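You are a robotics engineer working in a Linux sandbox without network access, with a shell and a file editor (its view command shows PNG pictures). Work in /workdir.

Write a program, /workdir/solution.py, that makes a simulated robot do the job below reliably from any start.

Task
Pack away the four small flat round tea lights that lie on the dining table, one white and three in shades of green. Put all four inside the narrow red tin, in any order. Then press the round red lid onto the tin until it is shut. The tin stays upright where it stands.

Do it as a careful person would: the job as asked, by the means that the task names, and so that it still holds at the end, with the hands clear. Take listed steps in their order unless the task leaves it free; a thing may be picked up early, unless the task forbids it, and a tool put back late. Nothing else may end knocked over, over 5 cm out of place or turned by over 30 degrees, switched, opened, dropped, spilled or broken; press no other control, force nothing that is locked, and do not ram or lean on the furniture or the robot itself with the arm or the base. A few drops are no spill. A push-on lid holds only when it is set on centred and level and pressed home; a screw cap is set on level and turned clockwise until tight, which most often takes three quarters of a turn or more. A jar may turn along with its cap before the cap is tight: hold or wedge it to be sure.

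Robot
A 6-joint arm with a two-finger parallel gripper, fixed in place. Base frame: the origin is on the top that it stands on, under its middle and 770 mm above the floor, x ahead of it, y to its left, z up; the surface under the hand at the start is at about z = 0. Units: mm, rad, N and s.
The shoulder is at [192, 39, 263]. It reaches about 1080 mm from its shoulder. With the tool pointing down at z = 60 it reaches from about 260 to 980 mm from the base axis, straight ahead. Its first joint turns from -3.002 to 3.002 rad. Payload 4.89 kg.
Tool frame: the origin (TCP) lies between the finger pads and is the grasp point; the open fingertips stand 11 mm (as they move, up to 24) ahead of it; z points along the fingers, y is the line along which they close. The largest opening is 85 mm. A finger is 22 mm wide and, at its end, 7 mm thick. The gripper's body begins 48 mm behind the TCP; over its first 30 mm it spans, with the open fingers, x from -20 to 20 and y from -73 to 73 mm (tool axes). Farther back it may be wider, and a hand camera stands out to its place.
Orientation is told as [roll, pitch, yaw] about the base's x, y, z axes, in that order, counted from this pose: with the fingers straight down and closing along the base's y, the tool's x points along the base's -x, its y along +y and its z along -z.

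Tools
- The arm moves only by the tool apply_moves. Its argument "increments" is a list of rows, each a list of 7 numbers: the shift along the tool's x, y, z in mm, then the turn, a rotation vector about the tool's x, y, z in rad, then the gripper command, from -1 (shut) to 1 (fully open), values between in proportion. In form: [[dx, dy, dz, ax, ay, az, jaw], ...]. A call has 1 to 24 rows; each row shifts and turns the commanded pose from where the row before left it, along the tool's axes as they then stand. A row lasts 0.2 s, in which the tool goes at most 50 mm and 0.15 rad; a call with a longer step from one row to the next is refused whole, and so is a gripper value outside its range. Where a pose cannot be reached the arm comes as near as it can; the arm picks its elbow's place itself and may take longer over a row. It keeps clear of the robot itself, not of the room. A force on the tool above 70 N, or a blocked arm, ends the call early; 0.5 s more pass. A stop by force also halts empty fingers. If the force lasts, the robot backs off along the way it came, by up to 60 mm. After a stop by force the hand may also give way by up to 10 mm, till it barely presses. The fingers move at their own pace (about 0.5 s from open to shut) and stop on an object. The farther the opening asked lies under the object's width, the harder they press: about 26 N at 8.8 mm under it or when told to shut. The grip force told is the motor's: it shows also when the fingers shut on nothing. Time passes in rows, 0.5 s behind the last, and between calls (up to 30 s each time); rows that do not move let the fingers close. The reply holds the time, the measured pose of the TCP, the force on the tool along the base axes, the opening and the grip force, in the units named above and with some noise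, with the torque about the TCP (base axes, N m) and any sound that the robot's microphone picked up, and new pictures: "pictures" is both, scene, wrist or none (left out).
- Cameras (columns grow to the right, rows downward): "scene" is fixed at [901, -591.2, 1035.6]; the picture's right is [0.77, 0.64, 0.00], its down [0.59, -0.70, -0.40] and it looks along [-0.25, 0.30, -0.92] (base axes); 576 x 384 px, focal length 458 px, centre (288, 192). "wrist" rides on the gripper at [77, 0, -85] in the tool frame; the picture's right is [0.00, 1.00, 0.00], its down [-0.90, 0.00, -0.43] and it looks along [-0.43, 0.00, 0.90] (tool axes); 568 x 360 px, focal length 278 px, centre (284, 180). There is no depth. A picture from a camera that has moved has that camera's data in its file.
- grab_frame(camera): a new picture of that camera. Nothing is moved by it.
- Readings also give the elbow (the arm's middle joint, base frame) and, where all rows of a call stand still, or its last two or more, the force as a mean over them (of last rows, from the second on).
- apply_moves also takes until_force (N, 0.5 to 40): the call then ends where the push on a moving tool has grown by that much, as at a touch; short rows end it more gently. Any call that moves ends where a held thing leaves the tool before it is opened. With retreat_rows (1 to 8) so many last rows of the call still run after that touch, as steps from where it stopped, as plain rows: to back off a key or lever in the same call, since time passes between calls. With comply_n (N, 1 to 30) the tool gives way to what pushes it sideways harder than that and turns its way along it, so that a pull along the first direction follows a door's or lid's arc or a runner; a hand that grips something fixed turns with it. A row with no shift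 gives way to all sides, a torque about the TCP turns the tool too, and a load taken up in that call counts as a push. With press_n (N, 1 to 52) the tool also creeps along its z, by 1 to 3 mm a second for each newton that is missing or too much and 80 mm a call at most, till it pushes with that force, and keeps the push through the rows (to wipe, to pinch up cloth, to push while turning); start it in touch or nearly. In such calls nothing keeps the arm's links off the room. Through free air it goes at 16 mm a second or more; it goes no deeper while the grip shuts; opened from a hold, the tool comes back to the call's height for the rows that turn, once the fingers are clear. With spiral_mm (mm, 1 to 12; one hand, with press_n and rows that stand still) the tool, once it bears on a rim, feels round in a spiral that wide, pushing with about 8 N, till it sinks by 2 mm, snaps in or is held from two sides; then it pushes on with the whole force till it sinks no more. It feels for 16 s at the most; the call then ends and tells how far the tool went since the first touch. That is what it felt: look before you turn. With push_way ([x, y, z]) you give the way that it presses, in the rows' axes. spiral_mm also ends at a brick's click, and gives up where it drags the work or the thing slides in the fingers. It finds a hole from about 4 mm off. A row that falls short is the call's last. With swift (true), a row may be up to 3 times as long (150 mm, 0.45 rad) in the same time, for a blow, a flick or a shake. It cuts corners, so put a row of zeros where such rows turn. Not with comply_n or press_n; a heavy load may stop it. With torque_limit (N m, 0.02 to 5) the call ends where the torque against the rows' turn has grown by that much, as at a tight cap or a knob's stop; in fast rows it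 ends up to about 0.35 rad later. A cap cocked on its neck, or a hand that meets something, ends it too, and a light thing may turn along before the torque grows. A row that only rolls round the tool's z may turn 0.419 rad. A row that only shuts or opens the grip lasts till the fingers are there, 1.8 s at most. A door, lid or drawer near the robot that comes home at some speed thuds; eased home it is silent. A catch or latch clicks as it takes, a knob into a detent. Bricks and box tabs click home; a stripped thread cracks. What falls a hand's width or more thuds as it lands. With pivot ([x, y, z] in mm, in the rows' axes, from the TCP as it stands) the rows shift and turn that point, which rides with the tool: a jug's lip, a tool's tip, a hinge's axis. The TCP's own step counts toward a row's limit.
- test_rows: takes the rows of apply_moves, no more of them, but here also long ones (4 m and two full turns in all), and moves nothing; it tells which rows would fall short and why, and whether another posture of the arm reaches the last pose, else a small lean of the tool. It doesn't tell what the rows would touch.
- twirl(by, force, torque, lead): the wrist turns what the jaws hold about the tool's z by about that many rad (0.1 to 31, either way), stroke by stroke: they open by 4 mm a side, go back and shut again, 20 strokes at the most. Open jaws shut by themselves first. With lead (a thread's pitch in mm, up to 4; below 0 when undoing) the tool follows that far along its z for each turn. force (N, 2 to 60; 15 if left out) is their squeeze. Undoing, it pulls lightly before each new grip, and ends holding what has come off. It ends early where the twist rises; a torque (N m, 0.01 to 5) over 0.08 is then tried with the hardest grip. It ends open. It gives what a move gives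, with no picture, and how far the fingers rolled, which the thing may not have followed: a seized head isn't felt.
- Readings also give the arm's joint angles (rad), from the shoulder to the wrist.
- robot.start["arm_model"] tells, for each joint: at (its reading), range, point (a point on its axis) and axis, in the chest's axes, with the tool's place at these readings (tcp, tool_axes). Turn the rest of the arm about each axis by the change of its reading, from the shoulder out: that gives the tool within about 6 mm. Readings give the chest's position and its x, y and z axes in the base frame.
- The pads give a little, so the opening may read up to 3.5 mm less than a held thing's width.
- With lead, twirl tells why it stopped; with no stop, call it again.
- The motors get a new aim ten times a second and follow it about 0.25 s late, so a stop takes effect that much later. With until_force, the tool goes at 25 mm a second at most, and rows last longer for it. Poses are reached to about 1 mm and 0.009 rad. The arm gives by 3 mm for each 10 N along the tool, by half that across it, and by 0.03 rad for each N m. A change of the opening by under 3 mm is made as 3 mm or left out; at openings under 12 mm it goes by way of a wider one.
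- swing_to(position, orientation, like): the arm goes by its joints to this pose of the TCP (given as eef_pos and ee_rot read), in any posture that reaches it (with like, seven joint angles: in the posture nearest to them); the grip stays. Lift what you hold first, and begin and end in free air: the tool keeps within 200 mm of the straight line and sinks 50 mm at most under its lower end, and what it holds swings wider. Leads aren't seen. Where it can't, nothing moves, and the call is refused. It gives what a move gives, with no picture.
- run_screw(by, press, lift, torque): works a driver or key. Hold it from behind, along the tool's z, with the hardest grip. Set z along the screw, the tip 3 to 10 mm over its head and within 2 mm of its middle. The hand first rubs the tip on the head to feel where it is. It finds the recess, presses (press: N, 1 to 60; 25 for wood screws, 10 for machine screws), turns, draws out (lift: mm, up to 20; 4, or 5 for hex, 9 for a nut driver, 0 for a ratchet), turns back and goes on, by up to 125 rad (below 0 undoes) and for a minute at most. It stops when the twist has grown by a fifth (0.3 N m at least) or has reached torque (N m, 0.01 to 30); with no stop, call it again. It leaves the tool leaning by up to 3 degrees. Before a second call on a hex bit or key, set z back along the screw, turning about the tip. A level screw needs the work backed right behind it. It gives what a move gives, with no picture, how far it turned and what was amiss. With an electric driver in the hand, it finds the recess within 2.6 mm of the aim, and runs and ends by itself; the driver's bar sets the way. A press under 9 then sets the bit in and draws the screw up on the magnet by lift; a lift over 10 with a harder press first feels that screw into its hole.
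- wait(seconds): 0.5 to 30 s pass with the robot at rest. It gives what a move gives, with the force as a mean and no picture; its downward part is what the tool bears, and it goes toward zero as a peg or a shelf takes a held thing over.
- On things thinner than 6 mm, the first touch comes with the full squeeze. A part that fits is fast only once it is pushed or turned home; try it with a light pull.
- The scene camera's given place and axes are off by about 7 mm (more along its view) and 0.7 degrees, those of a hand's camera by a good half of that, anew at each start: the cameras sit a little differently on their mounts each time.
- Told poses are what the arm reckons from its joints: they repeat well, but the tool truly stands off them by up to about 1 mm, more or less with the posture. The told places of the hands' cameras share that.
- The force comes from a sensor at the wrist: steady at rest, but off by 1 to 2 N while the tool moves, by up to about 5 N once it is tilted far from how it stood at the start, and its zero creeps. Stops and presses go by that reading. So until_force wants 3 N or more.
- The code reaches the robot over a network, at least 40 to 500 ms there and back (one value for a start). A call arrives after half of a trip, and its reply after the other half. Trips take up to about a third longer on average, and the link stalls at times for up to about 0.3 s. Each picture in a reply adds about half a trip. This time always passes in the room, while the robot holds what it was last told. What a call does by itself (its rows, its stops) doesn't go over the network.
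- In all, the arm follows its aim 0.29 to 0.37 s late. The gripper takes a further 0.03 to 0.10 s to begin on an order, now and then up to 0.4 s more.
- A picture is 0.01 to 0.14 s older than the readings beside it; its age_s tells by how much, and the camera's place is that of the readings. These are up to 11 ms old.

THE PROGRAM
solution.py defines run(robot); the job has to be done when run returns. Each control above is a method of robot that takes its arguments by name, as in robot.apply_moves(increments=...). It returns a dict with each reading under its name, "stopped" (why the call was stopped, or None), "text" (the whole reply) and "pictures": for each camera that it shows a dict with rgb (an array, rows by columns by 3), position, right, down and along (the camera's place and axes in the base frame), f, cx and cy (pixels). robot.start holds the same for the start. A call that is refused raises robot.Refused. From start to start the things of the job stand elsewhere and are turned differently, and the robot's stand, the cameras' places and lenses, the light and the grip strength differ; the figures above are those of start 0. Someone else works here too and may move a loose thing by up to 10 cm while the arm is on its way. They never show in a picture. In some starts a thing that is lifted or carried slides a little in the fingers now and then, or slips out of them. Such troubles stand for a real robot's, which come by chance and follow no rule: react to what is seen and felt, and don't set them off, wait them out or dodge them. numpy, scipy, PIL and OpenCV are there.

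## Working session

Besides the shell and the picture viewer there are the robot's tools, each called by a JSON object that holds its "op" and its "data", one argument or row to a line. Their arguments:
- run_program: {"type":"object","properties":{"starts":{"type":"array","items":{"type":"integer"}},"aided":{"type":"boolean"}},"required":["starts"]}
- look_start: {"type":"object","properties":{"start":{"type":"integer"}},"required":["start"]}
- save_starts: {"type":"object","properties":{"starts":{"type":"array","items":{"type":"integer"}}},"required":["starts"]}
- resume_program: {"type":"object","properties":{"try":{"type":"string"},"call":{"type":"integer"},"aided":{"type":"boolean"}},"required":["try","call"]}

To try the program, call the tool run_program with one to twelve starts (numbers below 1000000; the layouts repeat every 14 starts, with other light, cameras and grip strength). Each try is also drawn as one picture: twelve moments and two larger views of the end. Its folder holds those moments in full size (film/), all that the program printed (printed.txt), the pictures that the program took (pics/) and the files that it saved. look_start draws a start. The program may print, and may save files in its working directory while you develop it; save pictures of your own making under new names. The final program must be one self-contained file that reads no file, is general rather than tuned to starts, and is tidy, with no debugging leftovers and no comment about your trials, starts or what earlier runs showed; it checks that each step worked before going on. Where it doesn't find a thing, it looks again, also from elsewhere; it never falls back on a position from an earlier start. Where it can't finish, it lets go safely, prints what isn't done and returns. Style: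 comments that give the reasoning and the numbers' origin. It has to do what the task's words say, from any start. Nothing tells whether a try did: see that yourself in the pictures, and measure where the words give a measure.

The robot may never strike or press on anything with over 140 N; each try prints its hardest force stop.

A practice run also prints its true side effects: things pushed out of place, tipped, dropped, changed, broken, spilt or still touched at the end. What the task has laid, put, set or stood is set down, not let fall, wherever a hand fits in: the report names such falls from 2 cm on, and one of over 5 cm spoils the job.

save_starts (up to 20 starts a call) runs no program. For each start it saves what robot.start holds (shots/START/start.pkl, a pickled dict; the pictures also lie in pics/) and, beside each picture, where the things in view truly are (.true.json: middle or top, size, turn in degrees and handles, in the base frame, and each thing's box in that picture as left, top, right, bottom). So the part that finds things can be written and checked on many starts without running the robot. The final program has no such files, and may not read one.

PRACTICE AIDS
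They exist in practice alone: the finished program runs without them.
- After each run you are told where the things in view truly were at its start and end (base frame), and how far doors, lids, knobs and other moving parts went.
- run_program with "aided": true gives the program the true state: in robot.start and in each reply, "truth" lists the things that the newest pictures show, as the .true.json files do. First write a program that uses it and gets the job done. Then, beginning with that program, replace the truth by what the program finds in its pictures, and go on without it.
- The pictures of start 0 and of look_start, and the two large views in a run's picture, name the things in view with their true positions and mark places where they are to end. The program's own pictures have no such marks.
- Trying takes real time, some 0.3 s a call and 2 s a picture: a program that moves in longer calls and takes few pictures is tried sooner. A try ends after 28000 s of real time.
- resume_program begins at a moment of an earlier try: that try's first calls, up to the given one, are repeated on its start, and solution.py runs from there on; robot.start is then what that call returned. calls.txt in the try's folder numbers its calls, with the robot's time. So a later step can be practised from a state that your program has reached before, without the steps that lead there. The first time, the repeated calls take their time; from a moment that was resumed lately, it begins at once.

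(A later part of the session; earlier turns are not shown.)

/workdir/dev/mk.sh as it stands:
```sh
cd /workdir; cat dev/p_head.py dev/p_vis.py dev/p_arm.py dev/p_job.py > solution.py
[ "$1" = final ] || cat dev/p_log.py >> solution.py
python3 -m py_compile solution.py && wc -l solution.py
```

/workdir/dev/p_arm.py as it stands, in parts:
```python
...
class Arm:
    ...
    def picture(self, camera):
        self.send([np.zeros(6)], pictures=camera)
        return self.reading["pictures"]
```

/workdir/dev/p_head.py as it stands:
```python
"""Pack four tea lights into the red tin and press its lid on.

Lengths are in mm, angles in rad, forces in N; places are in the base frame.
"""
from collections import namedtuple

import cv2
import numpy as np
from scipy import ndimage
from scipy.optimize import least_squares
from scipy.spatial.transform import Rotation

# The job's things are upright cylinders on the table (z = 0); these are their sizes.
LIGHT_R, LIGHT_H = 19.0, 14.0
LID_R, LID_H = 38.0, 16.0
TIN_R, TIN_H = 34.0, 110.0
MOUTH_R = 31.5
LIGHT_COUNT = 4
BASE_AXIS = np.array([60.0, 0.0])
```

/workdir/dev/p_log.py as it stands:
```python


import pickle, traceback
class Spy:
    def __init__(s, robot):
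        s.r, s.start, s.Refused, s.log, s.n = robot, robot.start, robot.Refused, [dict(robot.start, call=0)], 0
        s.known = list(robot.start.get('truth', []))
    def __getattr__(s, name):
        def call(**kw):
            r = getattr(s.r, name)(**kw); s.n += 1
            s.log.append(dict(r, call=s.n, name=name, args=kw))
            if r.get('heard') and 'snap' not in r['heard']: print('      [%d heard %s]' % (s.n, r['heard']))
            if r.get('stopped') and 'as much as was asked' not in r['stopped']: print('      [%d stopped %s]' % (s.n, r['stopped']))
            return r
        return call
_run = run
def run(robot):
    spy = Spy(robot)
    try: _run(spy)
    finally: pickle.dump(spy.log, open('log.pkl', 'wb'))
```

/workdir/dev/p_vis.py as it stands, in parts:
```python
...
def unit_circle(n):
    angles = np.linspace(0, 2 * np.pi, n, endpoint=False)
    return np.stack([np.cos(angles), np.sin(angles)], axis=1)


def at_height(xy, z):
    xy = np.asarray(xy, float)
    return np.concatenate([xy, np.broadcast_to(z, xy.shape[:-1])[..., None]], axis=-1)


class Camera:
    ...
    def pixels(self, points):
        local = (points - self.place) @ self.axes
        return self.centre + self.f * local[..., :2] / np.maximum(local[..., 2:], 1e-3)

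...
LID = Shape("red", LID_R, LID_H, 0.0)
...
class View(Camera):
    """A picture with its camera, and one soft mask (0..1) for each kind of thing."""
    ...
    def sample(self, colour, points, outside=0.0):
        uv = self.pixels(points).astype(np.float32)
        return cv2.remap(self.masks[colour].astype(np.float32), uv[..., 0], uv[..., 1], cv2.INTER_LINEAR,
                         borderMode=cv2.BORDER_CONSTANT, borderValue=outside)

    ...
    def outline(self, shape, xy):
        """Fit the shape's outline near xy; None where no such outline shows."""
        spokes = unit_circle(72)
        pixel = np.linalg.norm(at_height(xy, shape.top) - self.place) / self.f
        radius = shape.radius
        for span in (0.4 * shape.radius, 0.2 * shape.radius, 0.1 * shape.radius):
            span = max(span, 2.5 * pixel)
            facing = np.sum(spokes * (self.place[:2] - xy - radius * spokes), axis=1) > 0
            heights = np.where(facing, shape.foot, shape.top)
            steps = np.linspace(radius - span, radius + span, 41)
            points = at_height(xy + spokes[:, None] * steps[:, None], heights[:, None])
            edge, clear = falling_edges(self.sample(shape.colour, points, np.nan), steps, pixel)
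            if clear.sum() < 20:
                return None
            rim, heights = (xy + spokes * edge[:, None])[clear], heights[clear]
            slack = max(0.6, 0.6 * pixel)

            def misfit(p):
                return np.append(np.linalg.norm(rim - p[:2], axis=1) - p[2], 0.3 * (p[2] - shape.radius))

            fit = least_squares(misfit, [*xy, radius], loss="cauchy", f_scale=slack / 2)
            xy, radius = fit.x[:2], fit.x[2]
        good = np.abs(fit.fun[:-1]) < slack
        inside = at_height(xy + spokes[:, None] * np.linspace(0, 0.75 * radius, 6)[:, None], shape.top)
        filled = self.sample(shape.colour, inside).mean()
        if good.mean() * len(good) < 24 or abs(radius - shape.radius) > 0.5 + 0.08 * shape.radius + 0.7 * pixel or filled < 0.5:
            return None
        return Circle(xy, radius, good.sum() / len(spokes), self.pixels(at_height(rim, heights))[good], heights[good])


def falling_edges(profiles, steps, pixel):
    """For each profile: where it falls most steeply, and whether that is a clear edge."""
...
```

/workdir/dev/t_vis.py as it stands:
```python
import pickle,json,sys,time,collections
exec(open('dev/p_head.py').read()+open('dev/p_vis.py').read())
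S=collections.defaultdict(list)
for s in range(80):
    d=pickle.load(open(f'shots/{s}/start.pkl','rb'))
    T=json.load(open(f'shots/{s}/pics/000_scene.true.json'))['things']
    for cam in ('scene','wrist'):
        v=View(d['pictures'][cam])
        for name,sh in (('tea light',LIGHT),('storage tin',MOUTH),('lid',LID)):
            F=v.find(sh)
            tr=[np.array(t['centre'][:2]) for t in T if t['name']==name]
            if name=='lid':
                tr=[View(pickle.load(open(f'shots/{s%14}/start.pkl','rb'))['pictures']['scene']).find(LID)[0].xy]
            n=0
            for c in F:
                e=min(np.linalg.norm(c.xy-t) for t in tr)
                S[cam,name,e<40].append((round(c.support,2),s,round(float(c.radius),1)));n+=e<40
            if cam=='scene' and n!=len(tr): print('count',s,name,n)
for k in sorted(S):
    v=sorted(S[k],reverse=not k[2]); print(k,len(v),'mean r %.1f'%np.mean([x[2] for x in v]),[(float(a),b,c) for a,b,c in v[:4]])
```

View /workdir/my/a.png

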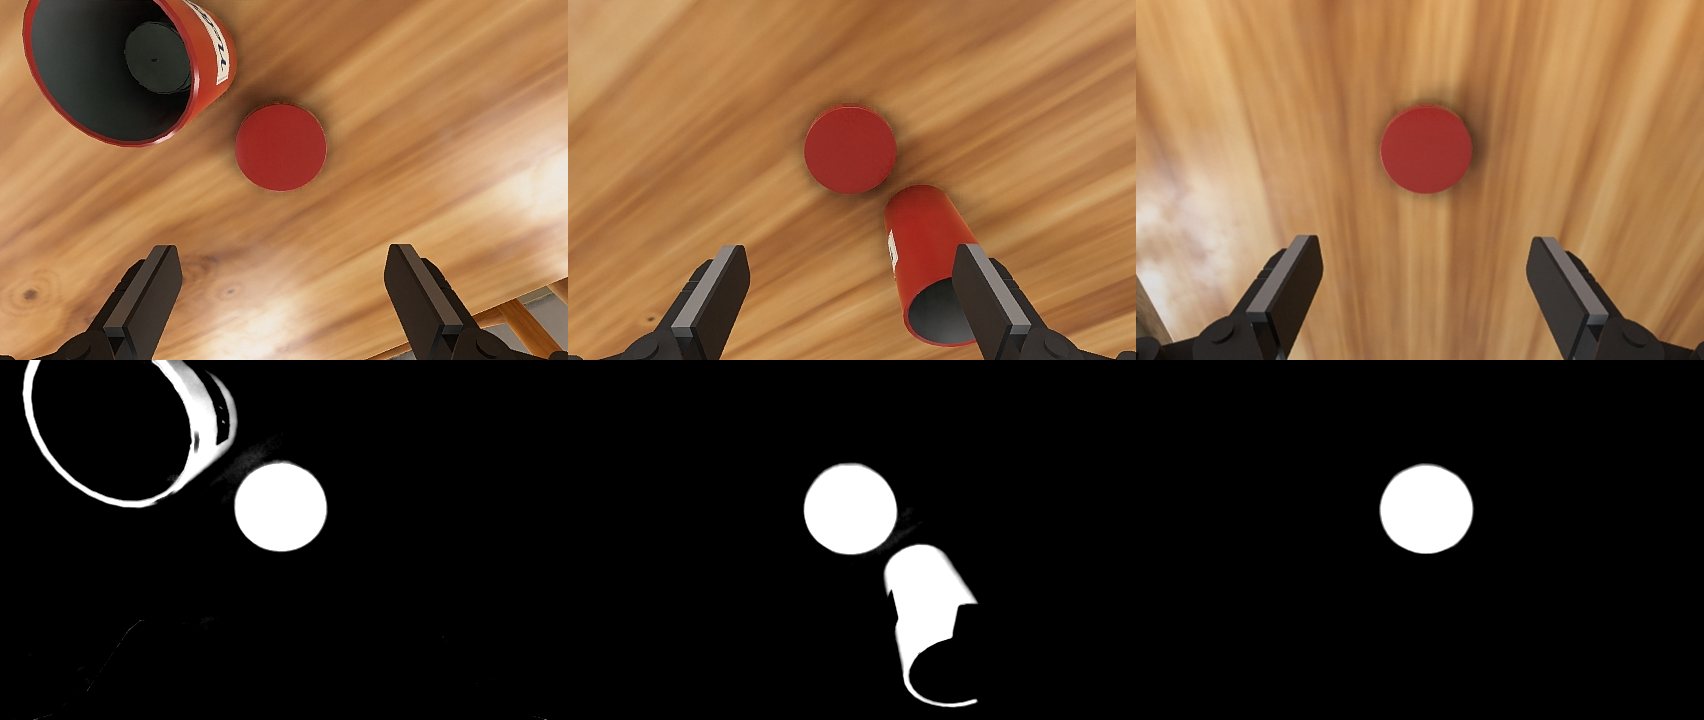

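```bash
cd /workdir; cat > dev/t_lid.py <<'EOF'
import pickle,sys
exec(open('dev/p_head.py').read()+open('dev/p_vis.py').read()+open('dev/p_arm.py').read()+open('dev/p_job.py').read())
np.set_printoptions(linewidth=200,suppress=True)
L=pickle.load(open('runs/009_start8/log.pkl','rb'))
mount=np.array([-1.6160e-01,-6.2780e+00,6.0596e+00,-8.5000e-03,5.6000e-03,6.0000e-04])
ims=[]
for l in L:
    if l['call'] in range(63,80) and 'wrist' in (l.get('pictures') or {}):
        v=View(l['pictures']['wrist'],mount); xy=np.array([920.6,128.9])
        c=v.outline(LID,xy); print(l['call'],l['eef_pos'],c and (c.xy,c.radius,c.support))
        sp=np.roll(unit_circle(24),0,0)
        facing=np.sum(sp*(v.place[:2]-xy-38*sp),axis=1)>0
        h=np.where(facing,0,16.);steps=np.linspace(25,50,101)
        e,cl=falling_edges(v.sample('red',at_height(xy+sp[:,None]*steps[:,None],h[:,None]),np.nan),steps,.6)
        print(e.round(1),facing.astype(int),cl.astype(int))
        im=cv2.resize(v.picture['rgb'],None,fx=3,fy=3,interpolation=cv2.INTER_CUBIC)
        for z in (0,16):
            for p in v.pixels(at_height(xy+38*unit_circle(36),z)): cv2.circle(im,tuple((p*3+1).round().astype(int)),1,(0,255,z*15),-1)
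        ims.append(cv2.getRectSubPix(im,(560,560),tuple(map(float,v.pixels(at_height(xy,8.))*3))))
cv2.imwrite('my/a.png',np.hstack(ims[:3])[:,:,::-1])
EOF
python3 dev/t_lid.py
```

```text
65 [920.6, 127.9, 154.9] (array([920.37230264, 128.94413528]), np.float64(37.5759132903113), np.float64(0.7361111111111112))
[37.1 36.4 36.  35.9 35.5 35.9 36.8 37.6 38.5 38.2 38.1 37.8 37.8 37.8 37.6 37.5 37.4 37.6 37.5 37.5 37.4 37.4 37.4 37.5] [1 1 1 1 1 1 1 1 0 0 0 0 0 0 0 0 0 0 0 0 0 0 0 0] [1 1 1 1 1 1 1 1 1 1 1 1 1 1 1 1 1 1 1 1 1 1 1 1]
69 [921.5, 127.9, 157.2] (array([920.94443679, 129.16648739]), np.float64(37.8950209812869), np.float64(0.9027777777777778))
[38.2 37.9 38.2 38.2 38.1 38.3 38.3 38.3 38.1 38.  37.7 37.6 37.2 36.4 36.7 37.5 37.7 37.7 37.7 38.2 38.5 38.2 38.1 38.2] [0 0 0 0 0 0 0 0 0 0 0 0 1 1 1 1 1 1 1 1 0 0 0 0] [1 1 1 1 1 1 1 1 1 1 1 1 1 1 1 1 1 1 1 1 1 1 1 1]
71 [920.7, 130.1, 49.0] None
[37.5 37.3 37.6 37.6 37.4 37.5 37.5 37.8 37.8 37.9 38.1 38.  36.7 37.8 37.8 38.  38.  38.  37.9 37.9 38.1 37.8 37.5 37.5] [0 0 0 0 0 0 0 0 0 0 0 0 1 1 1 1 1 1 1 1 0 0 0 0] [1 1 1 1 1 1 1 1 1 1 1 1 1 1 1 1 1 1 1 1 1 1 1 1]
75 [920.6, 129.2, 153.3] (array([920.90715544, 129.21326536]), np.float64(37.864639516456855), np.float64(0.9166666666666666))
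[38.1 37.8 38.3 38.2 38.1 38.1 38.5 38.5 38.  38.  37.8 37.6 37.1 36.6 36.9 37.5 37.4 37.9 37.9 37.6 38.5 38.2 38.  38.1] [0 0 0 0 0 0 0 0 0 0 0 0 1 1 1 1 1 1 1 1 0 0 0 0] [1 1 1 1 1 1 1 1 1 1 1 1 1 1 1 1 1 1 1 1 1 1 1 1]
77 [920.4, 129.0, 49.4] None
[37.3 37.3 37.6 37.7 37.7 37.7 37.8 38.  38.  38.1 38.3 38.1 36.7 37.7 37.7 37.8 37.8 37.8 37.7 37.7 37.9 37.6 37.4 37.3] [0 0 0 0 0 0 0 0 0 0 0 0 1 1 1 1 1 1 1 1 0 0 0 0] [1 1 1 1 1 1 1 1 1 1 1 1 1 1 1 1 1 1 1 1 1 1 1 1]
```

View /workdir/my/a.png

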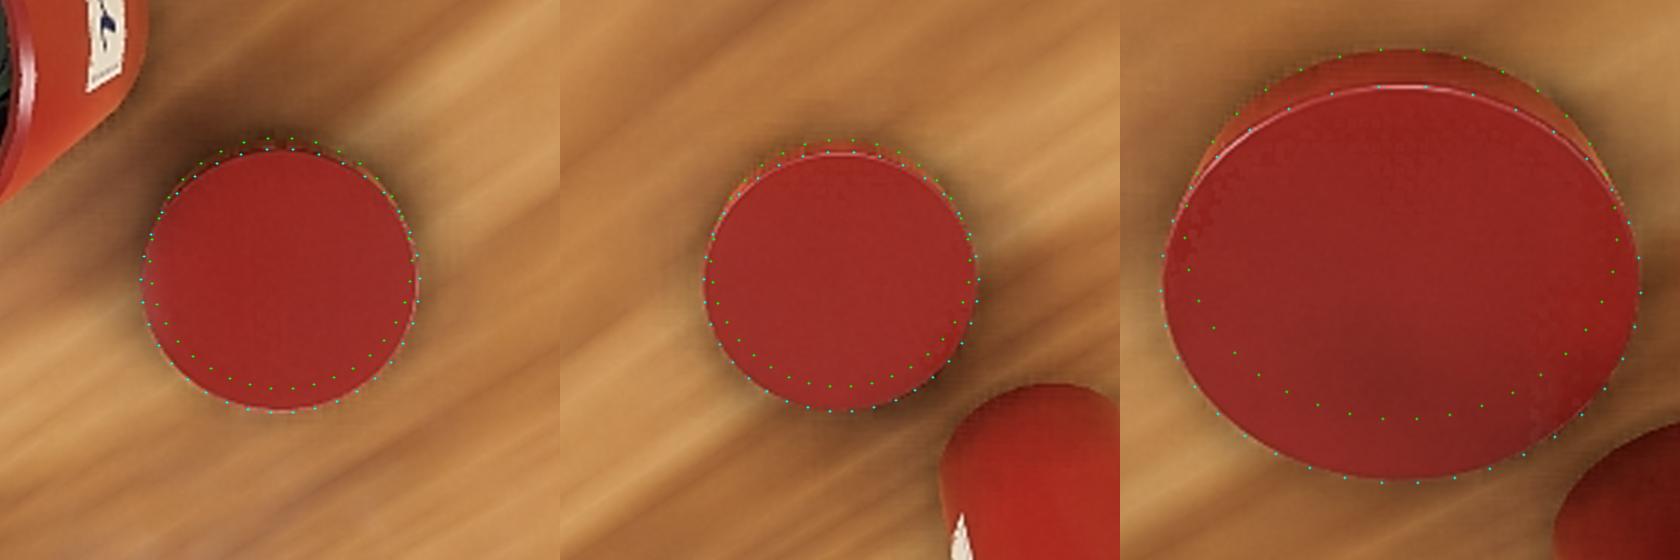

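```bash
cd /workdir; python3 - <<'EOF'
s=open('dev/p_vis.py').read()
s=s.replace("steps = np.linspace(radius - span, radius + span, 41)","steps = np.arange(radius - span, radius + span, pixel / 4)")
s=s.replace("good = np.abs(fit.fun[:-1]) < slack","good = np.abs(fit.fun[:-1]) < max(slack, 0.04 * shape.radius)")
s=s.replace("if good.mean() * len(good) < 24 or abs(radius - shape.radius) > 0.5 + 0.08 * shape.radius + 0.7 * pixel or filled < 0.5:","if good.sum() < 24 or abs(radius - shape.radius) > 0.1 * shape.radius + 0.4 * pixel or filled < 0.5:")
open('dev/p_vis.py','w').write(s)
EOF
python3 dev/t_vis.py | cut -c1-150; sh dev/mk.sh
```

```text
('scene', 'lid', np.False_) 2 mean r 34.2 [(0.5, 46, 33.9), (0.36, 72, 34.5)]
('scene', 'lid', np.True_) 80 mean r 37.6 [(0.96, 25, 38.0), (0.96, 44, 36.9), (0.96, 77, 37.5), (0.97, 33, 37.7)]
('scene', 'storage tin', np.False_) 105 mean r 31.3 [(0.61, 22, 33.8), (0.61, 9, 33.7), (0.6, 48, 33.7), (0.58, 64, 34.0)]
('scene', 'storage tin', np.True_) 80 mean r 30.1 [(0.92, 31, 30.6), (0.93, 25, 30.8), (0.93, 26, 28.3), (0.94, 66, 29.0)]
('scene', 'tea light', np.False_) 130 mean r 18.4 [(0.69, 72, 16.0), (0.62, 74, 18.6), (0.61, 72, 16.9), (0.6, 74, 16.6)]
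('scene', 'tea light', np.True_) 320 mean r 18.8 [(0.9, 65, 18.3), (0.94, 1, 19.9), (0.94, 11, 17.9), (0.97, 68, 18.6)]
('wrist', 'lid', np.False_) 18 mean r 35.1 [(0.6, 64, 33.4), (0.6, 51, 33.8), (0.6, 22, 33.3), (0.6, 0, 33.4)]
('wrist', 'lid', np.True_) 63 mean r 36.7 [(0.57, 23, 33.7), (0.57, 37, 33.6), (0.58, 39, 37.4), (0.58, 79, 37.1)]
('wrist', 'storage tin', np.False_) 14 mean r 31.2 [(0.74, 23, 29.4), (0.65, 50, 30.4), (0.53, 37, 29.1), (0.46, 16, 34.0)]
('wrist', 'storage tin', np.True_) 45 mean r 29.8 [(0.47, 60, 28.0), (0.54, 4, 30.1), (0.54, 73, 30.2), (0.6, 41, 29.0)]
('wrist', 'tea light', np.False_) 271 mean r 17.8 [(0.58, 12, 21.1), (0.56, 33, 16.2), (0.54, 60, 19.7), (0.53, 45, 17.4)]
('wrist', 'tea light', np.True_) 199 mean r 19.3 [(0.35, 10, 16.6), (0.36, 8, 19.8), (0.47, 62, 21.3), (0.49, 72, 17.2)]
670 solution.py
```

{"op": "run_program", "data": {
  "starts": [1,2,3,4,5,6,8,9],
  "aided": true
}}

```text
start 1: the program ran to its end; ended at 129 s after 79 calls; force stops 0; side effects: none; picture: runs/010_start1/film.png
truly, at the start (base frame, mm): tea light middle [1015.0, 390.0, 7.0], turned 141.0 degrees; storage tin middle [836.0, 339.0, 55.0], turned -90.0 degrees; tea light middle [712.0, 430.0, 7.0], turned 117.0 degrees; tea light middle [845.0, 452.0, 7.0], turned 111.0 degrees; tea light middle [950.0, 200.0, 7.0], turned -90.0 degrees
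truly, at the end (base frame, mm): storage tin middle [837.0, 339.0, 55.0], turned -90.0 degrees; storage tin lid middle [837.0, 339.0, 105.0], turned -80.0 degrees; salt dish middle [1210.0, 300.0, 14.0], turned -90.0 degrees
mount [-0.9578  1.0151 -0.7838  0.0066 -0.0014  0.0051] [835.3 338.6] 0.22 5
pick [711.4 430.2] [711.6 430.2] 1.0 pitch 0
tin [835.4 338.7] 1.0
over None held (array([835. , 338.5]), np.float64(18.6), np.float64(0.79)) 37.7
      [23 heard thud]
released thud
pick [844.5 452. ] [845.  452.1] 1.0 pitch 0
tin [835.3 338.6] 1.0
over None held (array([835.1, 339.1]), np.float64(18.6), np.float64(0.76)) 37.7
      [36 heard thud]
released thud
pick [949.4 200. ] [949.9 199.9] 1.0 pitch 5
tin [835.2 338.5] 0.99
over None held (array([834.5, 338.3]), np.float64(18.7), np.float64(0.79)) 37.9
released None
pick [1014.1  389.8] [1014.3  389.9] 1.0 pitch 30
tin [835.1 338.4] 0.86
over (array([835.2, 338.9]), np.float64(0.65)) held (array([835.4, 338.8]), np.float64(18.5), np.float64(0.65)) 36.7
released None
pick [819.2 179.6] [819.4 180. ] 0.89 pitch 0
tin [835.5 338.4] 0.79
lid held (array([0.6, 0.1]), np.float64(37.1), np.float64(0.78)) 76.3
lid touch True [834.9 338.2 115.4] 98.3775749579387
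pressed [835.8 338.7 114. ] snap [-1.3, -0.7, 19.5]

start 2: the program ran to its end; ended at 185 s after 107 calls; force stops 0; side effects: none; picture: runs/010_start2/film.png
truly, at the start (base frame, mm): tea light middle [100.0, 573.0, 7.0], turned -166.0 degrees; storage tin middle [179.0, 698.0, 55.0], turned 162.0 degrees; tea light middle [291.0, 913.0, 7.0], turned -44.0 degrees; tea light middle [298.0, 814.0, 7.0], turned 134.0 degrees; tea light middle [389.0, 672.0, 7.0], turned -45.0 degrees
truly, at the end (base frame, mm): storage tin middle [179.0, 699.0, 55.0], turned 162.0 degrees; storage tin lid middle [179.0, 699.0, 105.0], turned -30.0 degrees
mount [-1.4046e+00  4.2651e+00  2.0704e+00  2.1000e-03 -3.9000e-03 -2.1000e-03] [180.1 697.6] 0.23 5
moved late None
not there [101.88105988 572.96308882]
pick [114.9 475.3] [114.4 475.4] 1.0 pitch 0
tin [180.5 697.5] 0.97
over None held (array([180.8, 697.3]), np.float64(19.0), np.float64(0.75)) 36.7
      [29 heard thud]
released thud
pick [390.4 671.6] [390.2 671.7] 1.0 pitch 0
tin [180.3 697.6] 0.97
over None held (array([180.9, 696.6]), np.float64(19.0), np.float64(0.75)) 37.7
released None
pick [299.7 814. ] [299. 814.] 1.0 pitch 0
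      [50 stopped stopped in row 5: the held thing left the tool; the commanded pose is now the measured one]
LOST light [289.9 802.4 163.8] 8, 1.569, 2.693]
elbow: [201.0, 315.9, 509.9]
joints allow a turn about the tool's z of: [0.349, -5.76]
chest position: [-0.1, 0.2, 263.0]
chest axes: [[1.0, 0.0001, 0.0], [-0.0001, 1.0, 0.0], [0.0, 0.0, 1.0]]
stopped in row 5: the held thing left the tool; the commanded pose is now the measured one
pick [292.  912.4] [292.1 912.8] 1.0 pitch 10
tin [180.5 697.5] 0.93
over None held (array([181.1, 698.3]), np.float64(18.8), np.float64(0.85)) 36.7
released None
pick [301.2 813.3] [301.  813.6] 1.0 pitch 0
      [73 heard thud]
      [73 stopped stopped in row 7: the held thing left the tool; the commanded pose is now the measured one]
LOST light [249.8 748.6 163.1] 71, 2.681]
elbow: [177.0, 276.8, 564.0]
joints allow a turn about the tool's z of: [0.349, -5.585]
chest position: [-0.1, 0.2, 263.0]
chest axes: [[1.0, 0.0, 0.0], [0.0, 1.0, 0.0], [0.0, 0.0, 1.0]]
heard: thud
stopped in row 7: the held thing left the tool; the commanded pose is now the measured one
pick [293.1 809.3] [292.9 809.3] 1.0 pitch 0
tin [179.7 697.9] 0.96
over None held (array([179.4, 696.5]), np.float64(18.9), np.float64(0.71)) 38.1
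released None
pick [311.8 565.9] [311.9 565.4] 0.94 pitch 0
tin [179.7 697.8] 0.75
lid held (array([ 0.3, -0.9]), np.float64(37.0), np.float64(1.0)) 75.5
lid touch True [179.  698.9 116.3] 99.29954594237358
pressed [179.2 699.5 112.6] snap [0.7, -1.5, 18.8]

start 3: the program ran to its end; ended at 143 s after 86 calls; force stops 0; side effects: none; picture: runs/010_start3/film.png
truly, at the start (base frame, mm): tea light middle [128.0, 854.0, 7.0], turned -78.0 degrees; storage tin middle [189.0, 689.0, 55.0], turned -139.0 degrees; tea light middle [214.0, 807.0, 7.0], turned 163.0 degrees; tea light middle [353.0, 884.0, 7.0], turned 150.0 degrees; tea light middle [389.0, 672.0, 7.0], turned -45.0 degrees
truly, at the end (base frame, mm): storage tin middle [189.0, 689.0, 55.0], turned -139.0 degrees; storage tin lid middle [189.0, 689.0, 105.0], turned -29.0 degrees; salt dish middle [502.0, 927.0, 14.0], turned -45.0 degrees
mount [-1.2600e-01 -3.3685e+00  2.9492e+00  2.5000e-03  1.2000e-03  1.2000e-03] [190.4 689.6] 0.2 5
moved late None
not there [390.22378259 672.37427515]
pick [338.7 677.1] [338.4 677.4] 1.0 pitch 0
tin [190.2 689.6] 1.0
over None held (array([190.4, 690. ]), np.float64(18.8), np.float64(0.72)) 37.2
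      [29 heard thud]
released thud
pick [129.2 854.8] [128.5 855.2] 1.0 pitch 0
tin [190.3 689.5] 1.0
over (array([190.5, 689.1]), np.float64(0.57)) held (array([190.8, 689.6]), np.float64(18.8), np.float64(0.76)) 38.0
      [42 heard thud]
released thud
pick [215.5 807.9] [215.3 808.4] 1.0 pitch 0
tin [190.1 689.5] 0.97
over None held (array([189.4, 689.5]), np.float64(18.9), np.float64(0.75)) 36.8
released None
pick [355.  884.9] [354.9 885.3] 1.0 pitch 10
tin [190.2 689.5] 0.92
over None held (array([189.8, 690.4]), np.float64(18.7), np.float64(0.79)) 37.2
released None
pick [312.2 566.2] [311.9 566.8] 0.89 pitch 0
tin [190.1 689.6] 0.81
lid held (array([-0.1,  0.1]), np.float64(36.9), np.float64(0.72)) 76.4
lid touch True [190.2 689.7 116.1] 99.0775749579387
pressed [190.7 691.  102.3] snap [-1.4, -0.8, 13.1]

start 4: the program ran to its end; ended at 145 s after 79 calls; force stops 0; side effects: none; picture: runs/010_start4/film.png
truly, at the start (base frame, mm): tea light middle [758.0, -35.0, 7.0], turned -145.0 degrees; storage tin middle [796.0, -331.0, 55.0], turned -118.0 degrees; tea light middle [1000.0, -239.0, 7.0], turned -46.0 degrees; tea light middle [979.0, -418.0, 7.0], turned 159.0 degrees; tea light middle [743.0, -459.0, 7.0], turned -135.0 degrees
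truly, at the end (base frame, mm): storage tin middle [796.0, -331.0, 55.0], turned -117.0 degrees; storage tin lid middle [796.0, -331.0, 105.0], turned -125.0 degrees; salt dish middle [997.0, -573.0, 14.0], turned -135.0 degrees
mount [-1.6641e+00 -2.1190e+00 -3.0690e+00 -3.3000e-03 -3.7000e-03 -1.0000e-04] [ 795.2 -330.9] 0.16 5
pick [ 741.6 -460.5] [ 742.1 -460. ] 1.0 pitch 0
tin [ 795.5 -330.8] 1.0
over None held (array([ 793.5, -330.7]), np.float64(19.1), np.float64(0.76)) 38.1
      [23 heard thud]
released thud
pick [757.5 -35.2] [758.  -35.2] 1.0 pitch 0
tin [ 795.3 -330.9] 1.0
over (array([ 795.1, -331.1]), np.float64(0.6)) held (array([ 791.6, -330.7]), np.float64(18.1), np.float64(0.71)) 37.2
released None
pick [ 999.1 -238.8] [ 999.4 -239.3] 1.0 pitch 15
tin [ 795.5 -330.8] 0.94
over None held (array([ 796., -331.]), np.float64(18.7), np.float64(0.78)) 37.5
released None
pick [ 977.4 -418.8] [ 977.9 -418.7] 1.0 pitch 25
tin [ 795.1 -331. ] 0.93
over None held (array([ 795.6, -331.4]), np.float64(18.7), np.float64(0.62)) 36.9
released None
pick [ 635.1 -381.8] [ 636.1 -382. ] 0.93 pitch 0
tin [ 795.9 -331.1] 0.82
lid held (array([-0.1, -0.5]), np.float64(37.5), np.float64(0.79)) 76.3
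lid touch True [ 796.3 -330.6  115.7] 98.6775749579387
pressed [ 797.1 -331.3  102. ] snap [-1.4, 0.0, 13.0]

start 5: the program ran to its end; ended at 156 s after 79 calls; force stops 0; side effects: none; picture: runs/010_start5/film.png
truly, at the start (base frame, mm): tea light middle [297.0, -512.0, 7.0], turned -81.0 degrees; storage tin middle [435.0, -500.0, 55.0], turned -143.0 degrees; tea light middle [512.0, -632.0, 7.0], turned 55.0 degrees; tea light middle [402.0, -879.0, 7.0], turned -153.0 degrees; tea light middle [200.0, -750.0, 7.0], turned 180.0 degrees
truly, at the end (base frame, mm): storage tin middle [434.0, -500.0, 55.0], turned -142.0 degrees; storage tin lid middle [434.0, -500.0, 105.0], turned -155.0 degrees
mount [ 6.2140e-01 -5.0301e+00 -4.6050e+00 -8.0000e-04 -1.7000e-03 -7.0000e-04] [ 434.5 -499.1] 0.17 5
pick [ 296.4 -510.8] [ 297.2 -511.7] 0.96 pitch 0
tin [ 434.5 -499.2] 1.0
over None held (array([ 435.2, -499.2]), np.float64(18.7), np.float64(0.81)) 38.0
      [23 heard thud]
released thud
pick [ 199.8 -748.5] [ 199.6 -749.6] 1.0 pitch 0
tin [ 434.6 -499.1] 0.99
over None held (array([ 435.5, -498.8]), np.float64(19.2), np.float64(0.76)) 38.0
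      [36 heard thud]
released thud
pick [ 511.7 -630.5] [ 512.1 -631.6] 1.0 pitch 0
tin [ 434.5 -499. ] 1.0
over None held (array([ 435.7, -499.2]), np.float64(18.7), np.float64(0.74)) 38.0
released None
pick [ 401.6 -877.7] [ 401.8 -878.8] 1.0 pitch 10
tin [ 434.6 -499.1] 0.97
over None held (array([ 435., -499.]), np.float64(18.7), np.float64(0.79)) 36.9
released None
pick [ 179.6 -617.8] [ 179.8 -619.3] 0.89 pitch 0
tin [ 434.6 -499.1] 0.96
lid held (array([ 1.5, -0.4]), np.float64(36.9), np.float64(0.78)) 76.4
lid touch True [ 433.4 -498.2  115.6] 98.59954594237358
pressed [ 433.7 -499.1  107.9] snap [0.9, 0.5, 15.4]

start 6: the program ran to its end; ended at 133 s after 79 calls; force stops 0; side effects: none; picture: runs/010_start6/film.png
truly, at the start (base frame, mm): tea light middle [886.0, 423.0, 7.0], turned 19.0 degrees; storage tin middle [751.0, 399.0, 55.0], turned -151.0 degrees; tea light middle [826.0, 514.0, 7.0], turned 49.0 degrees; tea light middle [951.0, 408.0, 7.0], turned -78.0 degrees; tea light middle [850.0, 200.0, 7.0], turned -90.0 degrees
truly, at the end (base frame, mm): storage tin middle [751.0, 399.0, 55.0], turned -151.0 degrees; storage tin lid middle [751.0, 399.0, 105.0], turned -75.0 degrees
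mount [ 2.6684e+00 -1.0023e+00  7.1257e+00  7.0000e-03  4.1000e-03  7.1000e-03] [751.2 399.7] 0.15 5
pick [850.5 200.6] [850.8 200.7] 1.0 pitch 0
tin [751.4 399.5] 1.0
over None held (array([752.9, 400.6]), np.float64(18.5), np.float64(0.76)) 37.9
      [23 heard thud]
released thud
pick [826.6 514.8] [826.6 515.1] 1.0 pitch 5
tin [751.3 399.6] 1.0
over None held (array([751.6, 400.3]), np.float64(18.6), np.float64(0.78)) 37.9
      [36 heard thud]
released thud
pick [886.5 423.7] [886.9 423.7] 1.0 pitch 5
tin [751.3 399.8] 1.0
over (array([750.9, 399.1]), np.float64(0.56)) held (array([752.1, 400.3]), np.float64(18.5), np.float64(0.74)) 36.8
released None
pick [951.6 408.6] [951.7 408.8] 1.0 pitch 20
tin [751.4 399.5] 0.92
over None held (array([751.6, 400.3]), np.float64(18.3), np.float64(0.79)) 37.6
released None
pick [720.  180.4] [720.7 181. ] 0.88 pitch 0
tin [751.4 399.6] 0.79
lid held (array([ 0. , -0.3]), np.float64(37.1), np.float64(0.79)) 76.3
lid touch True [751.3 399.8 115.7] 98.69954594237359
pressed [752.5 400.5 108.2] snap [-0.6, -0.2, 16.6]

start 8: the program ran to its end; ended at 132 s after 83 calls; force stops 0; side effects: none; picture: runs/010_start8/film.png
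truly, at the start (base frame, mm): tea light middle [830.0, 461.0, 7.0], turned 32.0 degrees; storage tin middle [906.0, 226.0, 55.0], turned 85.0 degrees; tea light middle [1092.0, 207.0, 7.0], turned -5.0 degrees; tea light middle [1028.0, 228.0, 7.0], turned -122.0 degrees; tea light middle [1050.0, 150.0, 7.0], turned -90.0 degrees
truly, at the end (base frame, mm): storage tin middle [906.0, 226.0, 55.0], turned 85.0 degrees; storage tin lid middle [906.0, 226.0, 105.0], turned -85.0 degrees
mount [ 9.8500e-02 -6.8024e+00  6.0575e+00 -1.1200e-02  4.2000e-03  1.1000e-03] [906.6 224.8] 0.14 5
pick [830.7 460.3] [831.3 460.5] 0.99 pitch 0
tin [906.8 224.8] 1.0
over None held (array([910.4, 226.2]), np.float64(17.9), np.float64(0.79)) 36.8
      [23 heard thud]
released thud
pick [1050.7  148.7] [1050.9  148.9] 1.0 pitch 25
tin [906.6 224.9] 0.96
over None held (array([906.9, 224.4]), np.float64(18.5), np.float64(0.81)) 37.2
released None
pick [1028.9  226.6] [1029.2  226.3] 0.99 pitch 25
tin [906.8 225. ] 0.89
over None held (array([907.7, 224.3]), np.float64(18.6), np.float64(0.85)) 37.2
released None
pick [1092.7  205.4] [1092.9  205.6] 1.0 pitch 45
tin [906.8 224.9] 0.79
over (array([907. , 224.8]), np.float64(0.53)) held (array([908.2, 224.4]), np.float64(18.3), np.float64(0.79)) 36.8
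released None
pick [920.4 128.6] [920.6 129. ] 0.71 pitch 0
tin [906.6 224.9] 0.82
lid held (array([0.7, 0.1]), np.float64(37.0), np.float64(0.78)) 76.0
lid touch True [905.8 225.2 116.4] 99.36661124386788
pressed [906.8 225.5 114.6] snap [-4.0, -1.1, 19.8]

start 9: the program ran to its end; ended at 136 s after 80 calls; force stops 0; side effects: none; picture: runs/010_start9/film.png
truly, at the start (base frame, mm): tea light middle [758.0, 470.0, 7.0], turned 157.0 degrees; storage tin middle [818.0, 312.0, 55.0], turned 112.0 degrees; tea light middle [969.0, 456.0, 7.0], turned -35.0 degrees; tea light middle [847.0, 394.0, 7.0], turned -156.0 degrees; tea light middle [1000.0, 200.0, 7.0], turned -90.0 degrees
truly, at the end (base frame, mm): storage tin middle [818.0, 312.0, 55.0], turned 112.0 degrees; storage tin lid middle [818.0, 312.0, 105.0], turned -80.0 degrees
mount [ 1.5201e+00 -1.0095e+00  8.9040e-01  3.0000e-04  4.7000e-03 -2.0000e-04] [818.5 312.9] 0.17 5
pick [758.6 471.1] [758.9 471.2] 1.0 pitch 0
tin [818.6 313.1] 0.99
over (array([818.2, 312.2]), np.float64(0.56)) held (array([818.2, 313.2]), np.float64(18.7), np.float64(0.75)) 36.8
      [23 heard thud]
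released thud
pick [1000.8  201.1] [1001.1  201.1] 1.0 pitch 15
tin [818.5 312.8] 0.94
over None held (array([818.5, 313. ]), np.float64(18.7), np.float64(0.79)) 38.0
      [36 heard thud]
released thud
pick [847.4 394.7] [847.7 394.4] 1.0 pitch 5
tin [818.5 312.8] 1.0
over None held (array([818.6, 311.7]), np.float64(18.5), np.float64(0.79)) 38.0
released None
pick [969.5 457. ] [969.9 456.7] 1.0 pitch 30
tin [818.5 312.7] 0.88
over None held (array([819.3, 312.3]), np.float64(18.7), np.float64(0.85)) 37.5
released None
pick [870.8 181.3] [870.7 180.7] 0.94 pitch 0
tin [818.6 313. ] 0.82
lid held (array([0.2, 0.3]), np.float64(37.2), np.float64(0.94)) 75.7
lid touch True [818.8 312.4 115.2] 98.19954594237359
pressed [819.4 312.5 113.4] snap [-1.3, -0.8, 18.8]
```

```bash
cd /workdir && cat dev/mk.sh && cat dev/p_head.py && cat dev/p_vis.py
```

```text
cd /workdir; cat dev/p_head.py dev/p_vis.py dev/p_arm.py dev/p_job.py > solution.py
[ "$1" = final ] || cat dev/p_log.py >> solution.py
python3 -m py_compile solution.py && wc -l solution.py
"""Pack four tea lights into the red tin and press its lid on.

Lengths are in mm, angles in rad, forces in N; places are in the base frame.
"""
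from collections import namedtuple

import cv2
import numpy as np
from scipy import ndimage
from scipy.optimize import least_squares
from scipy.spatial.transform import Rotation

# The job's things are upright cylinders on the table (z = 0); these are their sizes.
LIGHT_R, LIGHT_H = 19.0, 14.0
LID_R, LID_H = 38.0, 16.0
TIN_R, TIN_H = 34.0, 110.0
MOUTH_R = 31.5
LIGHT_COUNT = 4
BASE_AXIS = np.array([60.0, 0.0])


# ---------------------------------------------------------------- seeing

def ramp(x, low, high):
    return np.clip((x - low) / (high - low), 0.0, 1.0)


def unit_circle(n):
    angles = np.linspace(0, 2 * np.pi, n, endpoint=False)
    return np.stack([np.cos(angles), np.sin(angles)], axis=1)


def at_height(xy, z):
    xy = np.asarray(xy, float)
    return np.concatenate([xy, np.broadcast_to(z, xy.shape[:-1])[..., None]], axis=-1)


class Camera:
    """A pinhole camera; `error` (shift, turn; in its own axes) corrects the told mount."""

    def __init__(self, picture, error=np.zeros(6)):
        axes = np.column_stack([picture[k] for k in ("right", "down", "along")])
        self.place = np.asarray(picture["position"], float) + axes @ error[:3]
        self.axes = axes @ Rotation.from_rotvec(error[3:]).as_matrix()
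        self.f = picture["f"]
        self.centre = np.array([picture["cx"], picture["cy"]]) - 0.5

    def pixels(self, points):
        local = (points - self.place) @ self.axes
        return self.centre + self.f * local[..., :2] / np.maximum(local[..., 2:], 1e-3)

    def rays(self, pixels):
        return at_height((pixels - self.centre) / self.f, 1.0) @ self.axes.T

    def on_level(self, pixels, z):
        """Where the pixels' rays meet the level plane at height z."""
        rays = self.rays(pixels)
        run = (z - self.place[2]) / np.minimum(rays[..., 2], -0.05)
        return self.place[:2] + rays[..., :2] * run[..., None]


Shape = namedtuple("Shape", "colour radius top foot")
LIGHT = Shape("wax", LIGHT_R, LIGHT_H, LIGHT_H)
LID = Shape("red", LID_R, LID_H, 0.0)
MOUTH = Shape("hollow", MOUTH_R, TIN_H, TIN_H)
Circle = namedtuple("Circle", "xy radius support pixels heights")


class View(Camera):
    """A picture with its camera, and one soft mask (0..1) for each kind of thing."""

    def __init__(self, picture, error=np.zeros(6)):
        super().__init__(picture, error)
        self.picture = picture
        rgb = cv2.GaussianBlur(picture["rgb"].astype(np.float32), (0, 0), 0.6) + 4
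        r, g, b = rgb.transpose(2, 0, 1)
        wood = (b < 0.65 * r) & (g > 0.55 * r)
        level = np.median(r[wood]) if wood.any() else 190.0
        self.masks = {
            "wax": ramp(b / r, 0.62, 0.92) * ramp(g / level, 0.3, 0.55),
            "red": ramp((r - 2 * g + b) / (r + 0.1 * level), 0.12, 0.42),
            "hollow": ramp((r - b) / level, 0.4, 0.1) * ramp(g / level, 0.75, 0.55),
        }

    def sample(self, colour, points, outside=0.0):
        uv = self.pixels(points).astype(np.float32)
        return cv2.remap(self.masks[colour].astype(np.float32), uv[..., 0], uv[..., 1], cv2.INTER_LINEAR,
                         borderMode=cv2.BORDER_CONSTANT, borderValue=outside)

    def find(self, shape):
        """All circles of this shape in the picture, the best outlined first."""
        rows, columns = self.picture["rgb"].shape[:2]
        corners = self.on_level(np.array([[0, 0], [columns, 0], [0, rows], [columns, rows]]), shape.top)
        low = np.maximum(corners.min(axis=0), BASE_AXIS - 1250)
        high = np.minimum(corners.max(axis=0), BASE_AXIS + 1250)
        cell = shape.radius / 6
        grid = np.stack(np.meshgrid(*[np.arange(a, b, cell) for a, b in zip(low, high)]), axis=-1)
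        if grid.size == 0:
            return []
        top_view = self.sample(shape.colour, at_height(grid, shape.top))
        distance = np.hypot(*np.mgrid[-9:10, -9:10])
        disc, ring = distance <= 5, (distance >= 7) & (distance <= 9)
        score = cv2.filter2D(top_view, -1, disc / disc.sum() - ring / ring.sum())
        peaks = (score > 0.4) & (score == ndimage.maximum_filter(score, 7))
        peaks &= np.linalg.norm(grid - BASE_AXIS, axis=-1) > 300
        circles = [self.outline(shape, xy) for xy in grid[peaks]]
        found = []
        for circle in sorted(filter(None, circles), key=lambda c: -c.support):
            if all(np.linalg.norm(circle.xy - other.xy) > shape.radius for other in found):
                found.append(circle)
        return found

    def outline(self, shape, xy):
        """Fit the shape's outline near xy; None where no such outline shows."""
        spokes = unit_circle(72)
        pixel = np.linalg.norm(at_height(xy, shape.top) - self.place) / self.f
        radius = shape.radius
        for span in (0.4 * shape.radius, 0.2 * shape.radius, 0.1 * shape.radius):
            span = max(span, 2.5 * pixel)
            facing = np.sum(spokes * (self.place[:2] - xy - radius * spokes), axis=1) > 0
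            heights = np.where(facing, shape.foot, shape.top)
            steps = np.arange(radius - span, radius + span, pixel / 4)
            points = at_height(xy + spokes[:, None] * steps[:, None], heights[:, None])
            edge, clear = falling_edges(self.sample(shape.colour, points, np.nan), steps, pixel)
            if clear.sum() < 20:
                return None
            rim, heights = (xy + spokes * edge[:, None])[clear], heights[clear]
            slack = max(0.6, 0.6 * pixel)

            def misfit(p):
                return np.append(np.linalg.norm(rim - p[:2], axis=1) - p[2], 0.3 * (p[2] - shape.radius))

            fit = least_squares(misfit, [*xy, radius], loss="cauchy", f_scale=slack / 2)
            xy, radius = fit.x[:2], fit.x[2]
        good = np.abs(fit.fun[:-1]) < max(slack, 0.04 * shape.radius)
        inside = at_height(xy + spokes[:, None] * np.linspace(0, 0.75 * radius, 6)[:, None], shape.top)
        filled = self.sample(shape.colour, inside).mean()
        if good.sum() < 24 or abs(radius - shape.radius) > 0.1 * shape.radius + 0.4 * pixel or filled < 0.5:
            return None
        return Circle(xy, radius, good.sum() / len(spokes), self.pixels(at_height(rim, heights))[good], heights[good])


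def falling_edges(profiles, steps, pixel):
    """For each profile: where it falls most steeply, and whether that is a clear edge."""
    spacing = steps[1] - steps[0]
    seen = ~np.isnan(profiles).any(axis=1)
    profiles = np.nan_to_num(profiles)
    fall = -ndimage.gaussian_filter1d(profiles, 0.5 * pixel / spacing, axis=1, order=1, mode="nearest")
    peak = fall.argmax(axis=1)
    near = np.abs(steps - steps[peak, None]) < 1.6 * pixel + spacing
    weight = np.maximum(fall, 0) * near
    drop = weight.sum(axis=1)
    return weight @ steps / np.maximum(drop, 1e-6), seen & (drop > 0.35)
```

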